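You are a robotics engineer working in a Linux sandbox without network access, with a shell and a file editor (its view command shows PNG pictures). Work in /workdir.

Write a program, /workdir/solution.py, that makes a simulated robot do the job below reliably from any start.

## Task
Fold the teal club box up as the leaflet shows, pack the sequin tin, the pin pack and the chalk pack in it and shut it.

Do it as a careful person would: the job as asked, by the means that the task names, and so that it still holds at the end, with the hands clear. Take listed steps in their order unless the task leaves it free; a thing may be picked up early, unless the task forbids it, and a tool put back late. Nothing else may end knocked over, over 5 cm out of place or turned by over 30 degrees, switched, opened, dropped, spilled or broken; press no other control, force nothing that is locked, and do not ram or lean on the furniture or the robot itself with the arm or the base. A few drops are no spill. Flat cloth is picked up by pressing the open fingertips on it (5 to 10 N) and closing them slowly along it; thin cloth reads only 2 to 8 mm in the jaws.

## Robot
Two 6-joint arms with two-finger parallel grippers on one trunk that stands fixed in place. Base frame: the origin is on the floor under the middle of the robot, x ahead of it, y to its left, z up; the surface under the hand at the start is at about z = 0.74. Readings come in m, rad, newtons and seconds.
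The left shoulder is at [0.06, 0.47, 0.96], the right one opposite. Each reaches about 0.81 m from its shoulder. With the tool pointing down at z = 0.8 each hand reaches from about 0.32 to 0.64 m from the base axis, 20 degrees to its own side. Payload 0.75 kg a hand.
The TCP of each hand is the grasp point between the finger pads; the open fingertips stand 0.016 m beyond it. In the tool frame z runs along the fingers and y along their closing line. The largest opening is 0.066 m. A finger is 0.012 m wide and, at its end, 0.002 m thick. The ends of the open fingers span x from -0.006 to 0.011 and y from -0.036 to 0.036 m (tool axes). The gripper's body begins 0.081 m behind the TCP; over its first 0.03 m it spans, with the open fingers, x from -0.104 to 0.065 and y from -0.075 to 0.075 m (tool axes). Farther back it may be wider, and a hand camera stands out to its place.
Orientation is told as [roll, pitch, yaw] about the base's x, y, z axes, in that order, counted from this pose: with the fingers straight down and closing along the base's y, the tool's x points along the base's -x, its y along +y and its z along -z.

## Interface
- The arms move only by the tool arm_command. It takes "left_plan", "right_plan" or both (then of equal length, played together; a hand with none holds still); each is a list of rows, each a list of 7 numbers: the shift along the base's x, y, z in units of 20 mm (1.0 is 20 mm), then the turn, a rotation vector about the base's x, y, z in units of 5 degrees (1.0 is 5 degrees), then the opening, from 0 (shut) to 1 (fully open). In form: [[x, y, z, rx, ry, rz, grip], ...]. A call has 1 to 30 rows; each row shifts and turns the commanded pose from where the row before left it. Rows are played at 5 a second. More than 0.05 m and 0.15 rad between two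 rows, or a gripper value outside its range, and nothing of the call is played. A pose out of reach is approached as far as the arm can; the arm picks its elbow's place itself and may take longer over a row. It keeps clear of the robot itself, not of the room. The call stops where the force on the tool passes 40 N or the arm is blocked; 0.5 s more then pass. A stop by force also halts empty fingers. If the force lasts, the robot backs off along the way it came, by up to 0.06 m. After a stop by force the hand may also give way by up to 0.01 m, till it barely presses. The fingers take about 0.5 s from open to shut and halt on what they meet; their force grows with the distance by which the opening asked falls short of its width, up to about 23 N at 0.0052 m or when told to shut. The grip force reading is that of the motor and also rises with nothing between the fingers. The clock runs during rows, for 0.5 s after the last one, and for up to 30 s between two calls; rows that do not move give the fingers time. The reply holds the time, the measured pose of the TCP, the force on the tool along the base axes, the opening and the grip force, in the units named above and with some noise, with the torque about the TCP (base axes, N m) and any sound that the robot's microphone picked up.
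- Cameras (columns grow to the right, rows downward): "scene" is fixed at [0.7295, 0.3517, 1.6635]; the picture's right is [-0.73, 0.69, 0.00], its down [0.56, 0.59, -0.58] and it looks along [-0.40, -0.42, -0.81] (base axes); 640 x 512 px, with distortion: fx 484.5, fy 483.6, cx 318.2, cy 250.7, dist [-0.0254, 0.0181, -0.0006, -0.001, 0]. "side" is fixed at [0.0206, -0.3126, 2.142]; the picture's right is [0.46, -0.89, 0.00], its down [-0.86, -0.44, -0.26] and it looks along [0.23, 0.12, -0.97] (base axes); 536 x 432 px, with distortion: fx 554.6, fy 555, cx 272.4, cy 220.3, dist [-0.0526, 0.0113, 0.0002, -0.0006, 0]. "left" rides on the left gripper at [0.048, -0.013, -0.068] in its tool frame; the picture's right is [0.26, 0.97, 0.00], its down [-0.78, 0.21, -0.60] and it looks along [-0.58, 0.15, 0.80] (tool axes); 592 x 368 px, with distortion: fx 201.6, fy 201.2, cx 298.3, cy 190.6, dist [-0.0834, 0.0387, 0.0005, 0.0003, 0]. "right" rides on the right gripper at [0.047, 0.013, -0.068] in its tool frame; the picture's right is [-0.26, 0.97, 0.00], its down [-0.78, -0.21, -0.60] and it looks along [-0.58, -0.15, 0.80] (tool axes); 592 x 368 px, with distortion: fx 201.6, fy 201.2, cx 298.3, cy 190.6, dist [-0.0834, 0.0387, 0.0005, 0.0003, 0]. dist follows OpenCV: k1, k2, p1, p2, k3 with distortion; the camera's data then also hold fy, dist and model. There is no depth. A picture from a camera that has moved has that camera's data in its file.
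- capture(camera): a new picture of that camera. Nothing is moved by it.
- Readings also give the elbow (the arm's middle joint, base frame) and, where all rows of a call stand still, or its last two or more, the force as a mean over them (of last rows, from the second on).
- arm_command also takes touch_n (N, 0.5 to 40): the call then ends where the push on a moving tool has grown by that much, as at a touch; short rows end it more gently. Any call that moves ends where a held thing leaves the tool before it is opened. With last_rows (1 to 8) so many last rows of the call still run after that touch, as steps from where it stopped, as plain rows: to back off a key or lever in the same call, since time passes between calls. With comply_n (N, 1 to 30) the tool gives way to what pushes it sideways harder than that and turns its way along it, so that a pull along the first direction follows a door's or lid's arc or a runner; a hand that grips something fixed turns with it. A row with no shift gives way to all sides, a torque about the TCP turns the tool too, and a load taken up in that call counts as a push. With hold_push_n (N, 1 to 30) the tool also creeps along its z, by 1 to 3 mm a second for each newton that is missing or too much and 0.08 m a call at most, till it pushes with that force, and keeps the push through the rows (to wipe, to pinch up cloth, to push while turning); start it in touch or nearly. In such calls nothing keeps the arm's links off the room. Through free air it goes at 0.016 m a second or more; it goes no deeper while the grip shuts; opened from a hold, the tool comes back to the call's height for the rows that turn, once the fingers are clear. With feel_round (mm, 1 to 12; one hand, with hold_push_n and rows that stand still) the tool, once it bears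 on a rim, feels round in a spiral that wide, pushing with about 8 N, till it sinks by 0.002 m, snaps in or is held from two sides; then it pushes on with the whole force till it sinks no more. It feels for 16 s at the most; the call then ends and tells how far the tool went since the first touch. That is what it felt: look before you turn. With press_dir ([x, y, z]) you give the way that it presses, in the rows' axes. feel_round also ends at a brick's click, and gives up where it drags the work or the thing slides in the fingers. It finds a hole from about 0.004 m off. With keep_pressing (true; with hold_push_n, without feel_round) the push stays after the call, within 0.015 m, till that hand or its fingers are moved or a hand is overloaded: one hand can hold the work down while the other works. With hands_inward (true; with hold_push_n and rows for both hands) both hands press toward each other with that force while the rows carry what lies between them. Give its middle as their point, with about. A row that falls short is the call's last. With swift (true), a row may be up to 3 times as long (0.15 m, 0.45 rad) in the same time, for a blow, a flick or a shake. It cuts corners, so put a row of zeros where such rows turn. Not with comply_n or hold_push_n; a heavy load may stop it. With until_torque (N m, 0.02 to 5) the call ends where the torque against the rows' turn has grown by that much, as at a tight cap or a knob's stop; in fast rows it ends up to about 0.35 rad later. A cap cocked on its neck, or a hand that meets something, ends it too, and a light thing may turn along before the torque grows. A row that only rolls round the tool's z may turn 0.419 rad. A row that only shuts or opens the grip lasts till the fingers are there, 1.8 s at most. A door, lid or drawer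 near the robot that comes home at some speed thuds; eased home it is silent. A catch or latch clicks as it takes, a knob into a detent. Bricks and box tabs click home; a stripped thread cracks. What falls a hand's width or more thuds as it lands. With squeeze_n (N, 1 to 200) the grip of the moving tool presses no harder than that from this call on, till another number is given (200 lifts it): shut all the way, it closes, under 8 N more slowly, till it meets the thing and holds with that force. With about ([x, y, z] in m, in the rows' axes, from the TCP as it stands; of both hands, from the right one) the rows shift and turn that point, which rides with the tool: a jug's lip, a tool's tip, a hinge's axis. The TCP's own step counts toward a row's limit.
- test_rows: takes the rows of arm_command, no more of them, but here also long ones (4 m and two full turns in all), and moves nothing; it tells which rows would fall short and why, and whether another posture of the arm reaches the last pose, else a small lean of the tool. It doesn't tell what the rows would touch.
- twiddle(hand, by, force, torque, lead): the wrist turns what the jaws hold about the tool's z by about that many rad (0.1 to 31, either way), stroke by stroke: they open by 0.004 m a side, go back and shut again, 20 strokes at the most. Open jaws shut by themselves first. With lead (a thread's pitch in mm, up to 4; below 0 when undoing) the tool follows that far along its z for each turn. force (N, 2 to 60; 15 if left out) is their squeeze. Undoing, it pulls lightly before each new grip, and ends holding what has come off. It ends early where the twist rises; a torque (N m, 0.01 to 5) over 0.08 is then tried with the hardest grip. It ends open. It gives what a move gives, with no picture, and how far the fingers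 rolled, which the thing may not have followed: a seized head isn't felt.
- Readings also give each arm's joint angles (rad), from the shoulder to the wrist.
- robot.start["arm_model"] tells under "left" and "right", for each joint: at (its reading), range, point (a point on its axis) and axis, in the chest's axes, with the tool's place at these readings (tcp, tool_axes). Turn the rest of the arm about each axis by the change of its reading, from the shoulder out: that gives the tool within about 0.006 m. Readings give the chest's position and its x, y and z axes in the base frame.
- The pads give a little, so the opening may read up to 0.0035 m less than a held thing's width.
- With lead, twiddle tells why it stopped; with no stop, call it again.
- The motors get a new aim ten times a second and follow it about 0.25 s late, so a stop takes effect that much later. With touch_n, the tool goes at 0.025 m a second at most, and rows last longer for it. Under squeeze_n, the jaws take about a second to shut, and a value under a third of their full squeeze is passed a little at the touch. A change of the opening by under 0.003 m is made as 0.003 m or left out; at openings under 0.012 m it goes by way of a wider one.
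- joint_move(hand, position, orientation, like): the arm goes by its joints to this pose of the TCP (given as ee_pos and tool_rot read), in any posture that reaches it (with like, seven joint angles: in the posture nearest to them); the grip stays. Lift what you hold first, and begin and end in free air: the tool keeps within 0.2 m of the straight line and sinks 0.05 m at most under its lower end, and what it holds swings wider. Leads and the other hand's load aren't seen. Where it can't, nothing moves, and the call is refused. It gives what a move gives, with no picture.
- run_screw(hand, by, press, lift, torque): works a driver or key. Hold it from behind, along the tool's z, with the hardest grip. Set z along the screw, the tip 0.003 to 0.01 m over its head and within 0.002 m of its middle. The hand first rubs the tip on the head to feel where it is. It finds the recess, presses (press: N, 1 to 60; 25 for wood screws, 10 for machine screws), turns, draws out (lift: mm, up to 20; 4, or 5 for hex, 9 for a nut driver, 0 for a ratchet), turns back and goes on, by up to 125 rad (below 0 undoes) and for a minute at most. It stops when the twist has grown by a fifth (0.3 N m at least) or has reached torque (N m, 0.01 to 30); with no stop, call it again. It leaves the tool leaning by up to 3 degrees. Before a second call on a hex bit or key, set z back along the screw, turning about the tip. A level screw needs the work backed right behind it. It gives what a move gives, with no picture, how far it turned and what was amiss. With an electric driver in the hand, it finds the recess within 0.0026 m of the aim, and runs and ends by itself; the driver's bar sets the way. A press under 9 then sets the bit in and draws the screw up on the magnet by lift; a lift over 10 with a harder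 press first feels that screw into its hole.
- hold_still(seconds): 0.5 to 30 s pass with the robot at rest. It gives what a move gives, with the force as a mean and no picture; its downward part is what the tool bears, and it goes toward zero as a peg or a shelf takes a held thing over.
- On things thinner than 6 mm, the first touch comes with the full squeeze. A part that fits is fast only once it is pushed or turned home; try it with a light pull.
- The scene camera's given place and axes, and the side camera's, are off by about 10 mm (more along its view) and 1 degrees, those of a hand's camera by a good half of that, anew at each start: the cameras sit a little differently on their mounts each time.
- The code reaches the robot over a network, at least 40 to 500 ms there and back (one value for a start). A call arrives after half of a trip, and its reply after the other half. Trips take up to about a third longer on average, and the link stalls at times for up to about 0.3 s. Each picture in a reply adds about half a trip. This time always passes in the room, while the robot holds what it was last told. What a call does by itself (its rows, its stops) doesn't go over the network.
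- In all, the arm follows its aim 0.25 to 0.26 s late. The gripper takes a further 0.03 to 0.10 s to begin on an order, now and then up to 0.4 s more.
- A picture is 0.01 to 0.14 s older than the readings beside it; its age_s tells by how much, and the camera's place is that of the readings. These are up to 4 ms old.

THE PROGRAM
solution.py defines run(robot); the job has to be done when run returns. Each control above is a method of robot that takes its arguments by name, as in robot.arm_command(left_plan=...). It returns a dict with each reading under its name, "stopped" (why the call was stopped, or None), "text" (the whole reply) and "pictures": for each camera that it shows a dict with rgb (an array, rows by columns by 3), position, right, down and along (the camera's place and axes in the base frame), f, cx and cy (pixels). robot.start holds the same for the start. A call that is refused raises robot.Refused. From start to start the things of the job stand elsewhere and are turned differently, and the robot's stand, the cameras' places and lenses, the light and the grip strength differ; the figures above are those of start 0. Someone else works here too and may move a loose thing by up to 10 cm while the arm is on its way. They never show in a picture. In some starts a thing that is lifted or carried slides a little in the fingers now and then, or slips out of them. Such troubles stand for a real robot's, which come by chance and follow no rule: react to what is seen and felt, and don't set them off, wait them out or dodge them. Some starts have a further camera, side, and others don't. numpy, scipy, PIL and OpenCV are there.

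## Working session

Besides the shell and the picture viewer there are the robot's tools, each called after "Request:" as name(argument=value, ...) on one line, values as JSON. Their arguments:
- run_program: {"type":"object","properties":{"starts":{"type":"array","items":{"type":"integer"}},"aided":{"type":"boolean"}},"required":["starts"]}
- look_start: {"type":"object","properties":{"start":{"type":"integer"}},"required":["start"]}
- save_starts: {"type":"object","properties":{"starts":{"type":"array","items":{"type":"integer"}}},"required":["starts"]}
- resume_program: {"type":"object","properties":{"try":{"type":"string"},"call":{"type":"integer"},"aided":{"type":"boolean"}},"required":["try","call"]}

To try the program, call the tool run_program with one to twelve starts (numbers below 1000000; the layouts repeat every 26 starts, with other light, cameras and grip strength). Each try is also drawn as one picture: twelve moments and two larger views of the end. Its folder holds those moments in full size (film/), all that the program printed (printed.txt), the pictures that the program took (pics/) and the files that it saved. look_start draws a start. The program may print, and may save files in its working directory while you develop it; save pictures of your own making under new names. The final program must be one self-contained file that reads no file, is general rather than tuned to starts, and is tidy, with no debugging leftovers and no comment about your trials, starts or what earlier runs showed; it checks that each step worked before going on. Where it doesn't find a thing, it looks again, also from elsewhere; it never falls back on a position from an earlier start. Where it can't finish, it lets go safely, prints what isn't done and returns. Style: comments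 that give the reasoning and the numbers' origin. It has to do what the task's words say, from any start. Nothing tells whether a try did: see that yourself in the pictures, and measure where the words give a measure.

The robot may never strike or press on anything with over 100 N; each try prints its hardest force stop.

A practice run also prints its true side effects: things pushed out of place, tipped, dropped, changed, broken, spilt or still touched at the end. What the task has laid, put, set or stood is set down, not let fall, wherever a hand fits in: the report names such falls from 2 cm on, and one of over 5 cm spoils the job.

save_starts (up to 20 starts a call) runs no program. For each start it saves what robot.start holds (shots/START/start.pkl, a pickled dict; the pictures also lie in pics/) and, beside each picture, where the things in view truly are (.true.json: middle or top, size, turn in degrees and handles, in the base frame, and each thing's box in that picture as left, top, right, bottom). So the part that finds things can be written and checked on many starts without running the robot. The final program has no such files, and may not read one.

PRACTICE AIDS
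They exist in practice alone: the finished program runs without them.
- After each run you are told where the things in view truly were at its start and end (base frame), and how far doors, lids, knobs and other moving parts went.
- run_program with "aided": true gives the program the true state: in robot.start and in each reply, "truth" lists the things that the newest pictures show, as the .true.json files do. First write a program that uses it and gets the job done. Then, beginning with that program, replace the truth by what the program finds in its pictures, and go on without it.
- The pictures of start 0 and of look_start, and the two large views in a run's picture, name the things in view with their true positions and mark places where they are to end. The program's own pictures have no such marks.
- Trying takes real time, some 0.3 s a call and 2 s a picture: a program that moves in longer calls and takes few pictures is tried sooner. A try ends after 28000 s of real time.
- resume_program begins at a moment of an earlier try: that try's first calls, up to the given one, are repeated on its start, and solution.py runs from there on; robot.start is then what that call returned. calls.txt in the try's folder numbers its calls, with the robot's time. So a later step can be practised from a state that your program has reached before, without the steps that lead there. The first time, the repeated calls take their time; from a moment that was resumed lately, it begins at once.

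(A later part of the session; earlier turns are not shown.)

```bash
cd /workdir/dev; cat t_back.py; echo ------; cat t_pry.py; echo -----; cat dry.py; echo ----; cat o_tilt.py; ls old; d=../runs/083_start1041; sed -n '/mark front/,/mark back/p' $d/out.txt | cut -c1-190; grep -h "^=== mark front" ../runs/083_*/out.txt; ls -d ../runs/083_*
```

```text
def main(robot):
    run, P = queued()
    job = restore(robot, run, "wings"); job.seen=job.box; job.doubted=None; job.holds.clear()
    for arm in job.arms.values(): arm.aim, arm.aim_doubt, arm.goal, arm.trim = (arm.read_place, arm.read_axes), vec(1, 1), Path(arm.q, arm.opening), np.zeros(6)
    def follow(grip, way, shift=ZERO):
        if len(way.points) < 20: return Job.follow(job, grip, way, shift)
        for p in way.pieces(5):
            m = Job.follow(job, grip, p, shift); job.take(job.robot.hold_still(seconds=.5)); truth(job.robot.capture(camera='scene')); say(job, 'r %.0f %.0f'%(p.boxes[-1].state['back'],p.boxes[-1].state['lid']), grip, ['back', 'lid', 'flap','left wing','right wing'])
        return m
    if P.get('trace'): job.follow = follow
    job.fold_back(); log('DONE')
------
def trial_ways(box, crease, edge, held, push=12, ramp=0, aside_on=1, top=12, down2=4, lift0=.6):
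    foot, out = box.at(*edge, -1.5), box.away(crease)
    aside = ((held - foot) / ((foot - held) @ out) + out) * vec(1, 1, 0) * aside_on
    down = Way(box, foot + out * .008 + UP * .025, FULL_OPENING).by(-UP * .02)
    touch = down.onward().by(-UP * .005, force=-UP * 4, rows=2).to(foot, -out * 4 - UP * 4, step=.003)
    for forward, downward, rows in (7, 4, 2), (7, 11, 3), (push, 11, 2), (push, down2, 3):
        touch.to(force=(aside - out) * forward - UP * downward, rows=rows)
    lift = touch.onward()
    if ramp: lift.to(force=(aside - out) * push + UP * 2, rows=ramp)
    for angle in steps(0, top, 3):
        bent = box.changed({crease: angle}); point = bent.at(*edge, -1.5)
        lift.to(point, crease_force(bent, crease, point) * min(1, lift0 + angle / 10) + (aside - bent.away(crease)) * push, box=bent)
    return down, touch, lift
def main(robot):
    job = self = restore(robot, '072_start123', 'ready'); box = job.box; wing = 'left wing'; edge = (wing, -121, 250); out = box.away(wing); arm = job.lid_hand
    holder = best(job.holding_grips([('lid', 45, 215)], [job.front_hand], []), '') if 0 else None
    pairs = []
    def stop(self, grip, ways, out): pairs.append(grip); raise ValueError
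    Folder.pry = stop
    try: job.fold_wing('left')
    except ValueError: pass
    finger = pairs[0].finger; held = job.holds[job.front_hand].ways[0].points[-1]
    ang = lambda: truth(job.reply)['left lid wing']['now']
    for v in queued():
        v = dict(v); tag = str(v); tilt = v.pop('tilt', 8); use = v.pop('shift', 1); piece = v.pop('piece', 0)
        grip = [g for g in pad_grips(arm, out, tilt) if g.finger == finger][0]
        down, touch, lift = trial_ways(box, wing, edge, held, **v)
        job.play({arm: swing(arm.goal.q[-1], grip.path(down).q[0], FULL_OPENING)})
        job.follow(grip, down); miss = job.follow(grip, touch); s = '%s | z %.1f y %.1f w %.1f F %s' % (tag, miss[2] * 1e3, miss @ box.axes[:, 1] * 1e3, ang(), np.round(arm.force @ box.axes))
        shift = out * (miss @ out) + UP * miss[2] * use
        for p in lift.pieces(piece or 99):
            m = job.follow(grip, p, shift); s += ' | %.1f z%.1f' % (ang(), (grip.tip()[2] - TABLE) * 1e3) + (' y%.1f F %s' % (m @ box.axes[:, 1] * 1e3, np.round(arm.force @ box.axes)) if piece else '')
            if m @ out < -.012: s += ' SLIP'; break
        log(s)
        job.follow(grip, lift.onward().to(force=ZERO, rows=3).by(UP * .012 + out * .008, rows=2))
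-----
exec(open('/workdir/dev/off.py').read())
import json,glob
def say(*a,**k): pass
def mark(job,name): log('===',name,'cpu',time.process_time(),'rows',job.nrows)
class Dry(Job):
    nrows=0
    def put(self,arm,q,o): arm.read_place,arm.read_axes=arm.pose(q); arm.opening=o; arm.force=ZERO
    def play(self,paths,**o):
        for a,p in paths.items(): a.rows(p); self.put(a,p.q[-1],p.opening[-1])
        self.nrows+=max(map(len,paths.values()))+4; return True
    def jaws(self,arm,opening,**o):
        if 'squeeze_n' in o and not opening: self.w=min(self.items.values(),key=lambda i:norm(i.middle-arm.tip())).size[1]
        arm.opening=opening or getattr(self,'w',0); arm.goal=Path(arm.goal.q,opening); self.nrows+=6
    def take(self,r): pass
    def follow(self,grip,way,shift=ZERO):
        m=Job.follow(self,grip,way,shift)
        if getattr(self,'pinching',0): grip.arm.opening=3*CARD
        return m
    def pinch_front(self,ways):
        self.pinching=1
        try: return Job.pinch_front(self,ways)
        finally: self.pinching=0
    def press_front(self,top,clicks): Job.press_front(self,top,clicks); self.clicks+=2
    def view(self,c): self.nrows+=5
    def face(self,arm,points,*a):
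        p=Job.face(self,arm,points,*a)
        if os.environ.get('V'): log('view',arm.name,(p-self.box.middle)*1e3,arm.read_axes[:,2]*10,arm.read_axes[:,0]*10)
        return p
    def look(self,expected={},arms=None):
        arms = arms or sorted(self.arms.values(), key=lambda arm: norm(arm.tip() - self.box.middle)); self.let_go(*arms); P=[]
        self.box=self.box.changed(expected)
        for a in arms: P.append(self.face(a,np.concatenate([self.box.corners(n) for n in PANELS]),P))
        log('box',self.box.pose*[1e3,1e3,1],expected)
    def confirm(self,arm): pass
    def notice(self,views): self.items.update(self.true)
    def set_down(self,grip,goal,anyhow=False): self.true[goal.name]=goal; log('place',grip.arm.name,goal.name,goal.pose*[1e3,1e3,1]); Job.set_down(self,grip,goal,anyhow)
    def search(self,name): self.items[name]=self.true[name]; return self.items[name]
    def bare(self,spots,item): return spots[:,1]<.365
def dry(n):
    f=Fake(n); f.hold_still=lambda **k:None; job=Dry(f); job.reply=dict(f.start)
    T={t['name']:t for g in glob.glob('/workdir/shots/%d/pics/*.true.json'%n) for t in json.load(open(g))['things']}
    b=T['teal club box']; job.box=Box(dict(x=b['centre'][0],y=b['centre'][1],yaw=b['yaw'])); job.items={k:Item(k,(*T[k]['centre'][:2],T[k]['yaw'])) for k in SIZES if k in T}
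    job.true=dict(job.items)
    if len(job.items)<3: log('missing',n,set(SIZES)-set(job.items))
    job.park(); return job
if __name__=='__main__':
    for n in map(int,sys.argv[1:]):
        log('START',n); job=dry(n)
        try: job.clear_table(); mark(job,'cleared'); job.fold_box(); job.pack_all(); mark(job,'packed'); job.shut(); mark(job,'shut')
        except (Trouble,KeyError) as e: log('TROUBLE',repr(e))
----
exec(open('/workdir/dev/dry.py').read().split("if __name__")[0])
for n in (1,0):
  job=dry(n)
  for dx,dy,dyaw in ((0,0,0),(.01,.01,4),(-.01,-.01,-4),(.01,-.015,-5),(-.015,.015,5)):
    p=job.stage_pose('lid')+[dx,dy,dyaw]
    job.box=Box(dict(zip(POSE,p))|LOCKED|{'right back ear':92,'left back ear':92,'flap':64,'right wing':92,'left wing':92}); job.items={}
    out=[]
    for top in (40,48,56):
      res=[]
      for wing in 'right wing','left wing':
        box=job.box.changed({wing:93})
        grips=[Grip(job.lid_hand, tool_axes(-box.away(wing) - box.away('lid') * np.tan(rad(lean)), box.inward(wing) * way)) for lean in range(-10, 61, 5) for way in (1, -1)]
        tags={id(g):(wing[0],l,w) for g,(l,w) in zip(grips,product(range(-10,61,5),(1,-1)))}
        res+=[(round(g.merit,2),*tags[id(g)]) for g in rated(grips,tilting_ways(box,wing,top),job.obstacles())]
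      print(n,dx,dy,dyaw,top,sorted(res)[::-1][:5])
d_see_078.py
e1.py
e2.py
e3.py
e4.py
e5.py
f_watch_078.py
final_081.py
final_084.py
g_fold_077.py
g_fold_078.py
g_fold_081.py
h_pack_077.py
t1.py
t2.py
t3.py
t4.py
t_lib.py
v084b
=== mark front call 340 892s
confirm 0 104
move 914s r tip -88.0 34.1 25.3 | miss 1.0 -1.3 0.3 | F 1 3 -2 |  | box 420.2 -135.2 6.0 0.0
fit 557 589 {}
box c353 927s q95 417 -135 6.0 (-3 1 0.1) top 82 inner 98 lfe 89
pair 10 1261 0.49 left 1.0 -0.0 35.86
confirm 0 33
hold 936s r tip -26.4 167.1 2.1 | miss -3.4 0.8 -1.0 | F 2 4 20 | 
touch 947s l tip -42.5 323.6 0.4 | miss 0.8 0.0 0.4 | F -2 16 -1 | 
lift 951s l tip -42.6 313.7 26.8 | miss 0.7 -1.6 0.8 | F -1 14 8 | 
dwell 965s l tip -44.1 272.0 28.7 | miss -0.9 -4.0 2.7 | F -0 4 -1 | 116.2
fit 590 636 {}
box c372 979s q93 420 -136 6.4 (-0 0 0.4) flap 66
pair 5 1033 0.41 left 0.79 0.8 17.85
confirm 0 31
hold 995s r tip -46.4 238.6 2.8 | miss 1.1 -1.5 -0.2 | F 1 3 21 | 
touch 1005s l tip 117.7 250.7 0.2 | miss -0.8 -0.6 0.2 | F 16 1 1 | 
lift 1009s l tip 106.6 250.8 28.3 | miss -2.9 -0.5 2.7 | F 13 4 7 | 
dwell 1025s l tip 52.4 250.0 13.8 | miss -4.9 -0.9 -0.9 | F 2 0 3 | 156.3
fit 503 538 {}
box c393 1038s q93 419 -137 6.7 (-1 1 0.4) rw 91
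pair 10 2038 -1.08 left 0.72 0.39 12.86
confirm 0 29
hold 1049s r tip 39.0 217.2 2.5 | miss -3.5 1.3 -0.5 | F 1 2 22 |  | box 420.0 -137.8 6.3 0.0
touch 1057s l tip -124.2 257.3 -4.7 | miss 0.6 7.6 -4.6 | F -16 5 -1 | 
SETBACK the fingertip slipped over the edge
fit 427 487 {'left side': (49, 95)}
fit 427 487 {'left side': (49, 95)}
fit 426 487 {'left side': (49, 95)}
box c409 1072s q87 431 -139 1.6 (-2 0 0.3) lw 37
confirm 0 109
move 1089s r tip -88.0 33.1 26.2 | miss 0.4 -1.8 1.2 | F 1 1 -2 |  | box 404.2 -134.4 6.1 0.0
fit 364 380 {}
box c423 1106s q96 403 -134 6.3 (-2 0 0.2) 
pair 11 2127 -1.41 left 0.5 0.3 13.4
confirm 0 30
hold 1120s r tip 43.5 213.3 2.6 | miss 1.5 -2.0 -0.4 | F -2 -3 24 | 
dwell 1136s l tip -61.6 253.3 12.1 | miss 2.3 3.7 -2.4 | F -3 1 2 | 157.7
fit 487 581 {'left wing': (22, 50)}
fit 478 566 {'left wing': (24, 50)}
fit 478 567 {}
box c439 1150s q84 404 -134 6.0 (0 -0 0.0) lw 92
=== mark wings call 439 1150s
pair 12 901 1.89 left 0.89 1.0 61.09
confirm 0 28
hold 1160s r tip -24.2 -0.9 2.8 | miss 0.6 -0.7 -0.3 | F 1 1 17 | 
tilt 1180s l tip -84.2 137.4 108.7 | miss -3.2 -0.6 -3.5 | F -1 2 -5 | 51.5 4.5 92.9 91.2
fit 489 528 {}
box c455 1191s q93 403 -135 6.1 (-1 -0 0.4) back 18 lid 0
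pair 3 197 1.61 left 0.98 0.62 48.08
confirm 0 28
hold 1200s r tip -28.0 -20.8 2.7 | miss -1.5 -0.3 -0.4 | F -2 0 22 | 
back 1220s l tip -13.9 40.2 167.9 | miss -0.3 1.7 -3.4 | F -1 4 0 | 90.6 19.2
fit 496 565 {}
box c471 1243s q88 403 -135 6.2 (-1 -1 0.4) back 33/28 lid 0/3 flap 52 lfe 83/90
item cha 73 [541. 318.  30.] [-3.  1.  0.] 0
=== mark back call 471 1243s
=== mark front call 340 892s
=== mark front call 360 892s
=== mark front call 327 979s
=== mark front call 336 977s
=== mark front call 331 1051s
=== mark front call 394 1150s
=== mark front call 304 801s
=== mark front call 311 861s
=== mark front call 333 946s
=== mark front call 380 1143s
=== mark front call 345 987s
=== mark front call 306 864s
../runs/083_start1041
../runs/083_start1043
../runs/083_start1044
../runs/083_start1046
../runs/083_start1052
../runs/083_start1053
../runs/083_start1054
../runs/083_start1055
../runs/083_start1056
../runs/083_start1057
../runs/083_start1058
../runs/083_start1059
```

```bash
cd /workdir/dev; cat b_rig.py; sed -n 1,200p a_kin.py
```

```text
class Trouble(Exception):
    """A step could not be done; the text tells which."""


class Path:
    """What one arm does row by row: its true joint angles, the torques it exerts there, and the jaws' opening."""

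    def __init__(self, q, opening, torque=0.):
        self.q = np.atleast_2d(q)
        self.opening = np.broadcast_to(opening, len(self.q))
        self.torque = np.broadcast_to(torque, self.q.shape)

    def __len__(self):
        return len(self.q)

    def __add__(self, other):
        return Path(np.r_[self.q, other.q], np.r_[self.opening, other.opening], np.r_[self.torque, other.torque])

    def __getitem__(self, rows):
        return Path(self.q[rows], self.opening[rows], self.torque[rows])

    def held(self, rows):
        """The same with its last row kept up for so many more."""
        return self[np.minimum(np.arange(len(self) + rows), len(self) - 1)]


def pad(finger, opening):
    """The tip of the finger on the tool's +y (1) or -y side (-1), or the point between the tips (0)."""
    return FINGERTIP + np.multiply.outer(np.multiply(finger, opening), vec(0, .5, 0))


def camera_axes(picture):
    """A camera's right, down and along, made exactly square again after their rounding."""
    left, _, right = np.linalg.svd(np.column_stack([picture['right'], picture['down'], picture['along']]))
    return left @ right


class Arm(Chain):
    """One arm with what is known of its errors. Its q is the true posture; its aim is in the readings' terms."""

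    def __init__(self, name, reading):
        super().__init__(name)
        self.zero = np.zeros(6)       # true joint angles less the readings
        self.mount = np.zeros(6)      # the hand camera's true place and turn less the given ones, in tool axes
        self.read(reading)
        picture = reading['pictures'][name]
        self.camera = (vec(*picture['position']) - self.read_place) @ self.read_axes, self.read_axes.T @ camera_axes(picture)
        self.load = None              # points on what the jaws carry, in tool axes
        self.aim = self.read_place, DOWN
        self.aim_doubt = vec(1, 0)    # how much of the next miss is put down to the aim's place and to its turn
        self.goal = Path(self.q, FULL_OPENING)
        self.heading = np.zeros(6)    # the way each joint last went, against its friction
        self.trim = np.zeros(6)

    def read(self, reading):
        self.read_place = vec(*reading[self.name + '_ee_pos'])
        self.read_axes = Rotation.from_euler('xyz', reading[self.name + '_tool_rot']).as_matrix() @ DOWN
        self.opening = reading[self.name + '_opening']
        self.force = vec(*reading[self.name + '_force'])

    @property
    def q(self):
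        return self.solve(self.read_place, self.read_axes) + self.zero

    def postures(self, points, axes, opening, finger=0):
        """Joint angles at which a fingertip has its lowest corner at the points."""
        corner = np.abs(axes[..., 2, :2]) @ TIP_HALF[:, None] * UP
        return self.solve(points + corner - (axes @ pad(finger, opening)[..., None])[..., 0], axes)

    def trace(self, points, axes, opening, force=ZERO, finger=0):
        """The path on which a fingertip passes the points and pushes with that force."""
        points = np.atleast_2d(points)
        q = self.postures(points, np.broadcast_to(axes, (len(points), 3, 3)), opening, finger)
        return Path(q, opening, self.torques(q, force, pad(finger, opening)))

    def tip(self, finger=0):
        """Where a fingertip's lowest corner is now."""
        return self.point(self.q, pad(finger, self.opening)) - np.abs(self.pose(self.q)[1][2, :2]) @ TIP_HALF * UP

    def rows(self, path):
        """The rows of arm_command for a path. Each joint is aimed past its goal by its sag, its friction and the
        twist that the wanted torque takes."""
        aims = []
        for q, change, torque, weight in zip(path.q, np.diff(np.r_[self.goal.q, path.q], axis=0), path.torque,
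                                             self.weight(path.q)):
            # In a joint that stands still the friction fades, and the lead against it would turn into a push.
            fading = .3 if torque.any() and np.abs(change).max() < 1e-5 else 1
            self.heading = np.clip(self.heading * fading + change / rad(.08), -1, 1)
            aims.append(q + torque / STIFFNESS + self.heading * (DEAD_BAND + LOAD_BAND * np.abs(weight)) - SAG * weight)
        places, axes = self.pose(aims - self.zero + self.trim)
        places, axes = np.r_[[self.aim[0]], places], np.r_[[self.aim[1]], axes]
        self.aim, self.goal = (places[-1], axes[-1]), path[-1:]
        return np.c_[np.diff(places, axis=0) / .02, deg(turn_between(axes[:-1], axes[1:])) / 5,
                     np.clip(path.opening / FULL_OPENING, 0, 1) * (self.load is None)]

    def learn_aim(self):
        """The true aim is not told at the start or after a stop. A miss in free air shows how far off ours is."""
        (place, axes), (goal, goal_axes) = self.pose(self.q), self.pose(self.goal.q[-1])
        self.aim = (self.aim[0] + self.aim_doubt[0] * (place - goal),
                    spin(self.aim_doubt[1] * turn_between(goal_axes, axes)) @ self.aim[1])
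        self.aim_doubt = np.maximum(self.aim_doubt / (1 + self.aim_doubt), .08)


class Rig:
    """Both arms."""
    clicks = 0      # as many as the microphone has heard

    def __init__(self, robot):
        self.robot = robot
        self.reply = robot.start
        self.arms = {name: Arm(name, robot.start) for name in ('left', 'right')}

    def other(self, arm):
        return self.arms['left' if arm.name == 'right' else 'right']

    def take(self, reply):
        self.reply = reply
        self.clicks += sum(line.count('click') for line in reply['text'].splitlines() if line.startswith('heard'))
        for arm in self.arms.values():
            arm.read(reply)

    def command(self, plans, **options):
        """Sends the arms' rows and tells whether all of them were played."""
        try:
            self.take(self.robot.arm_command(**{arm.name + '_plan': rows for arm, rows in plans.items()}, **options))
        except self.robot.Refused:
            log('REFUSED', sys.exc_info()[1])
            return False
        stopped(self)
        return not self.reply['stopped'] and 'out of reach' not in self.reply['text']

    def play(self, paths):
        """Plays the arms' paths together and tells whether they ran to their end."""
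        length = max(map(len, paths.values()))
        plans = {arm: arm.rows(path.held(length - len(path))) for arm, path in paths.items()}
        # A row may go 0.05 m and 0.15 rad, which is 2.5 and 1.72 in its units; longer ones are split.
        parts = np.ceil(np.max([np.maximum(norm(p[:, :3], axis=1) / 2.45, norm(p[:, 3:6], axis=1) / 1.68)
                                for p in plans.values()] + [np.ones(length)], axis=0)).astype(int)
        plans = {arm: np.repeat(np.c_[p[:, :6] / parts[:, None], p[:, 6]], parts, axis=0) for arm, p in plans.items()}
        for first in range(0, parts.sum(), 30):
            if not self.command({arm: plan[first:first + 30].tolist() for arm, plan in plans.items()}):
                for arm in self.arms.values():
                    arm.aim, arm.aim_doubt = (arm.read_place, arm.read_axes), vec(1, 1)
                    arm.goal = Path(arm.q, arm.goal.opening)
                return False
        return True

    def jaws(self, arm, opening, **options):
        """Opens or shuts the jaws with the arm at rest."""
        row = [0] * 6 + [min(opening / FULL_OPENING, 1)]
        self.command({arm: [row, row]}, **options)
        arm.goal = Path(arm.goal.q, opening, arm.goal.torque)

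    def settle(self, arm, within=.6 * MM, tries=3):
        """Brings an arm that is in free air onto its goal."""
        for _ in range(tries):
            miss = arm.goal.q[-1] - arm.q
            if norm(arm.point(arm.goal.q[-1]) - arm.point(arm.q)) < within:
                break
            # A joint that has to turn back must cross its dead band first.
            back = (np.abs(miss) > rad(.06)) & (miss * arm.heading < 0)
            arm.heading = np.where(back, np.sign(miss), arm.heading)
            arm.trim = arm.trim + np.where(back, -.3, .8) * miss
            self.play({arm: arm.goal})


def swing(first, last, opening, pace=1.):
    """The path straight through joint space; at pace 1 a row turns no joint by more than 0.09 rad, the wrist's roll by
    0.14 rad."""
    rows = np.ceil((np.abs(last - first) / vec(.08, .08, .09, .14, .12, .14)).max() / pace) + 1
    share = np.arange(1, rows + 1)[:, None] / rows
    return Path(first + (last - first) * share, opening)
"""Folds the teal club box from its flat blank, packs the three things in it and shuts it.

The arms are soft and their readings are some degrees off, so the program first calibrates them and their cameras on
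the blank's outline. From then on it keeps a model of the box (its pose and the angle of each crease), plans every
stroke on that model, and matches the model to new pictures afterwards; a step that has not worked is done again.
Card springs back by about two fifths of a fold, so each panel is bent that much further than it is to stand. One hand
works while the other one holds the box to the table.

Lengths are in m, except those on the blank, which are in mm. Crease angles are in degrees from flat.
"""
from contextlib import suppress
from functools import cached_property
from itertools import product

import cv2
import numpy as np
from scipy.ndimage import map_coordinates
from scipy.spatial import ConvexHull
from scipy.spatial.distance import cdist
from scipy.spatial.transform import Rotation

rad, deg, norm = np.radians, np.degrees, np.linalg.norm
MM = 1e-3
UP, ZERO = np.array([0., 0., 1.]), np.zeros(3)
TABLE = 0.74


def vec(*values):
    return np.array(values, float)


def unit(v):
    return v / (norm(v, axis=-1, keepdims=True) + 1e-12)


def spin(rotation_vector):
    return Rotation.from_rotvec(rotation_vector).as_matrix()


def turn_between(first, second):
    """The rotation vector, in base axes, that takes the first orientation to the second."""
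    return Rotation.from_matrix(second @ np.swapaxes(first, -1, -2)).as_rotvec()


def about(axis, angle):
    """Rotation matrices about the coordinate axis 0, 1 or 2, for an array of angles."""
    i, j = (axis + 1) % 3, (axis + 2) % 3
    matrix = np.zeros(np.shape(angle) + (3, 3))
    matrix[..., axis, axis] = 1
    matrix[..., i, i] = matrix[..., j, j] = np.cos(angle)
    matrix[..., j, i] = np.sin(angle)
    matrix[..., i, j] = -np.sin(angle)
    return matrix


def steps(first, last, step):
    """Evenly spaced values from first to last, both included, at most step apart."""
    return np.linspace(first, last, int(np.ceil(np.abs(np.subtract(last, first)).max() / step - 1e-9)) + 1)


def tool_axes(pointing, closing):
    """Tool orientation with the fingers along pointing and the jaws' line nearest to closing."""
    z = unit(pointing)
    y = unit(closing - z * (z @ closing))
    return np.column_stack([np.cross(y, z), y, z])


def level(azimuth):
    return vec(np.cos(rad(azimuth)), np.sin(rad(azimuth)), 0)


def leaning(heading, tilt):
    """The direction that is tilt degrees off straight down, toward the level direction heading."""
    return unit(heading * vec(1, 1, 0)) * np.sin(rad(tilt)) - UP * np.cos(rad(tilt))


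# ---------------------------------------------------------------- the arms

# Link lengths and joint ranges as robot.start["arm_model"] gives them.
UPPER_ARM, ELBOW_OFFSET, FOREARM, TOOL = np.hypot(.3, .06), np.arctan2(.06, .3), .3, .1997
JOINT_LOW = vec(-3.054, -1.815, .035, -3.054, -1.833, -3.054)
JOINT_HIGH = vec(3.054, 1.2217, 3.107, 3.054, 2.199, 3.054)
FLANGE = np.array([[0, 0, 1.], [0, 1, 0], [-1, 0, 0]])
DOWN = np.diag([-1., 1, -1])
FULL_OPENING = .0659
FINGERTIP = vec(.0025, 0, .016)
TIP_HALF = vec(.0066, .0023)
# A finger's corners at its tip and 36 mm behind it, from the tip of its pad.
FINGER_CORNERS = np.array([[x, y, z] for xs, ys, z in (((-6.6, 6.6), (0, 2), 0), ((-17.5, 12.5), (0, 16), -36))
                           for x in xs for y in ys]) * MM

# The servos: stiffness (N m / rad), the band in which friction holds a joint (rad),
# and the sag for each N m of the arm's own weight (rad).
STIFFNESS = vec(74, 220, 245, 62, 88, 12)
DEAD_BAND = rad([.22, .15, .33, .12, .1, .33])
LOAD_BAND = rad([0, .09, 0, 0, 0, 0])
SAG = rad([0, .14, .15, .6, .5, 0])

# The gripper as balls (x, y, z, radius; mm, tool axes). A finger's y counts from its pad.
FINGER_BALLS = np.array([[2, 2, 11, 4], [2, 4, 0, 7], [1, 8, -18, 11], [-9, 13, -40, 13], [12, 13, -40, 13],
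                         [-13, 15, -60, 16], [16, 15, -58, 17]]) * MM
BODY_BALLS = np.array([[-2, y, -88, 21] for y in (-58, -29, 0, 29, 58)]
                      + [[-5, 0, -117, 31], [0, 0, -160, 32], [0, 0, -200, 30], [53, 0, -84, 22],
                         [-50, 0, -123, 15], [-87, -9, -116, 29], [-87, 9, -116, 29]]) * MM
LINK_SHARES = np.linspace(.15, 1, 7)[:, None]
BALL_RADII = np.r_[FINGER_BALLS[:, 3], FINGER_BALLS[:, 3], BODY_BALLS[:, 3], [.03] * 7, [.04] * 7]
FINGERS, TIPS = np.arange(len(BALL_RADII)) < 2 * len(FINGER_BALLS), BALL_RADII < .012


class Chain:
    """Kinematics of one arm. The left arm is the right one's mirror image. All work on arrays of poses."""

    def __init__(self, name):
        self.name = name
        self.mirror = vec(1, -1 if name == 'left' else 1, 1)
        self.shoulder = vec(.06, -.47, .96) * self.mirror

    def links(self, q):
        """Elbow, wrist, TCP and tool axes for the joint angles q."""
        q = np.moveaxis(np.asarray(q), -1, 0)
        waist = about(2, q[0])
        elbow = (waist @ about(1, q[1] + ELBOW_OFFSET))[..., 2] * UPPER_ARM
        axes = waist @ about(1, q[1] + q[2] - np.pi / 2)
        wrist = elbow + axes[..., 0] * FOREARM
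        axes = axes @ about(0, q[3]) @ about(1, q[4]) @ about(0, q[5]) @ FLANGE
        places = [p * self.mirror + self.shoulder for p in (elbow, wrist, wrist + axes[..., 2] * TOOL)]
        return *places, axes * np.outer(self.mirror, self.mirror)

    def pose(self, q):
        return self.links(q)[2:]

    def point(self, q, on_tool=FINGERTIP):
        place, axes = self.pose(q)
        return place + (axes @ np.asarray(on_tool)[..., None])[..., 0]

    def solve(self, place, axes):
        """Joint angles with the elbow up and the wrist bent down; a pose beyond reach gives a straight elbow."""
        axes = axes * np.outer(self.mirror, self.mirror)
        x, y, z = np.moveaxis((place - self.shoulder) * self.mirror - axes[..., 2] * TOOL, -1, 0)
        span = np.clip(np.sqrt(x * x + y * y + z * z), .02, UPPER_ARM + FOREARM - 1e-9)
        q0 = np.arctan2(y, x)
        q1 = (np.arctan2(np.hypot(x, y), z) - ELBOW_OFFSET
              - np.arccos((UPPER_ARM ** 2 + span ** 2 - FOREARM ** 2) / (2 * UPPER_ARM * span)))
        q2 = ELBOW_OFFSET + np.arccos((span ** 2 - UPPER_ARM ** 2 - FOREARM ** 2) / (2 * UPPER_ARM * FOREARM))
        m = np.swapaxes(about(2, q0) @ about(1, q1 + q2 - np.pi / 2), -1, -2) @ axes @ FLANGE.T
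        return np.stack([q0, q1, q2, np.arctan2(m[..., 1, 0], -m[..., 2, 0]), np.arccos(np.clip(m[..., 0, 0], -1, 1)),
                         np.arctan2(m[..., 0, 1], m[..., 0, 2])], -1)

    def torques(self, q, force, on_tool=FINGERTIP):
        """Joint torques with which a point of the tool pushes with that force."""
        here = self.point(q, on_tool)
        return np.stack([np.sum((self.point(q + nudge, on_tool) - here) * force, -1) / 1e-6
                         for nudge in np.eye(6) * 1e-6], -1)

    def weight(self, q):
        """The torques that the arm's own weight puts on the joints; its three links have 0.8, 0.7 and 0.9 kg."""
        def energy(angles):
            elbow, wrist, _, axes = self.links(angles)
            return 9.81 * ((.8 * .7 + .7 * .45) * elbow + (.7 * .55 + .9) * wrist + .9 * .11 * axes[..., 2])[..., 2]
        return np.stack([(energy(q) - energy(q + nudge)) / 1e-6 for nudge in np.eye(6) * 1e-6], -1)

    def balls(self, q, opening):
        """Centres of the balls that stand for the arm, in the order of BALL_RADII."""
        elbow, wrist, place, axes = (a[..., None, :] if a.ndim == np.ndim(q) else a for a in self.links(q))
        finger = FINGER_BALLS[:, :3] + np.asarray(opening)[..., None, None] * vec(0, .5, 0)
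        hand = [place + part @ np.swapaxes(axes, -1, -2) for part in (finger, finger * vec(1, -1, 1), BODY_BALLS[:, :3])]
        return np.concatenate(hand + [wrist + LINK_SHARES * (elbow - wrist),
                                      elbow + LINK_SHARES * (self.shoulder - elbow)], -2)


def joint_room(q):
    """The least room (rad) to a joint's limit, to the straight elbow or to the straight wrist, where control is poor."""
    low = np.maximum(JOINT_LOW, [-9, -9, ELBOW_OFFSET + .17, -2.2, .15, -9])
    high = np.minimum(JOINT_HIGH, [9, 9, 9, 2.2, 9, 9])
    return np.minimum(q - low, high - q).min(-1)
```

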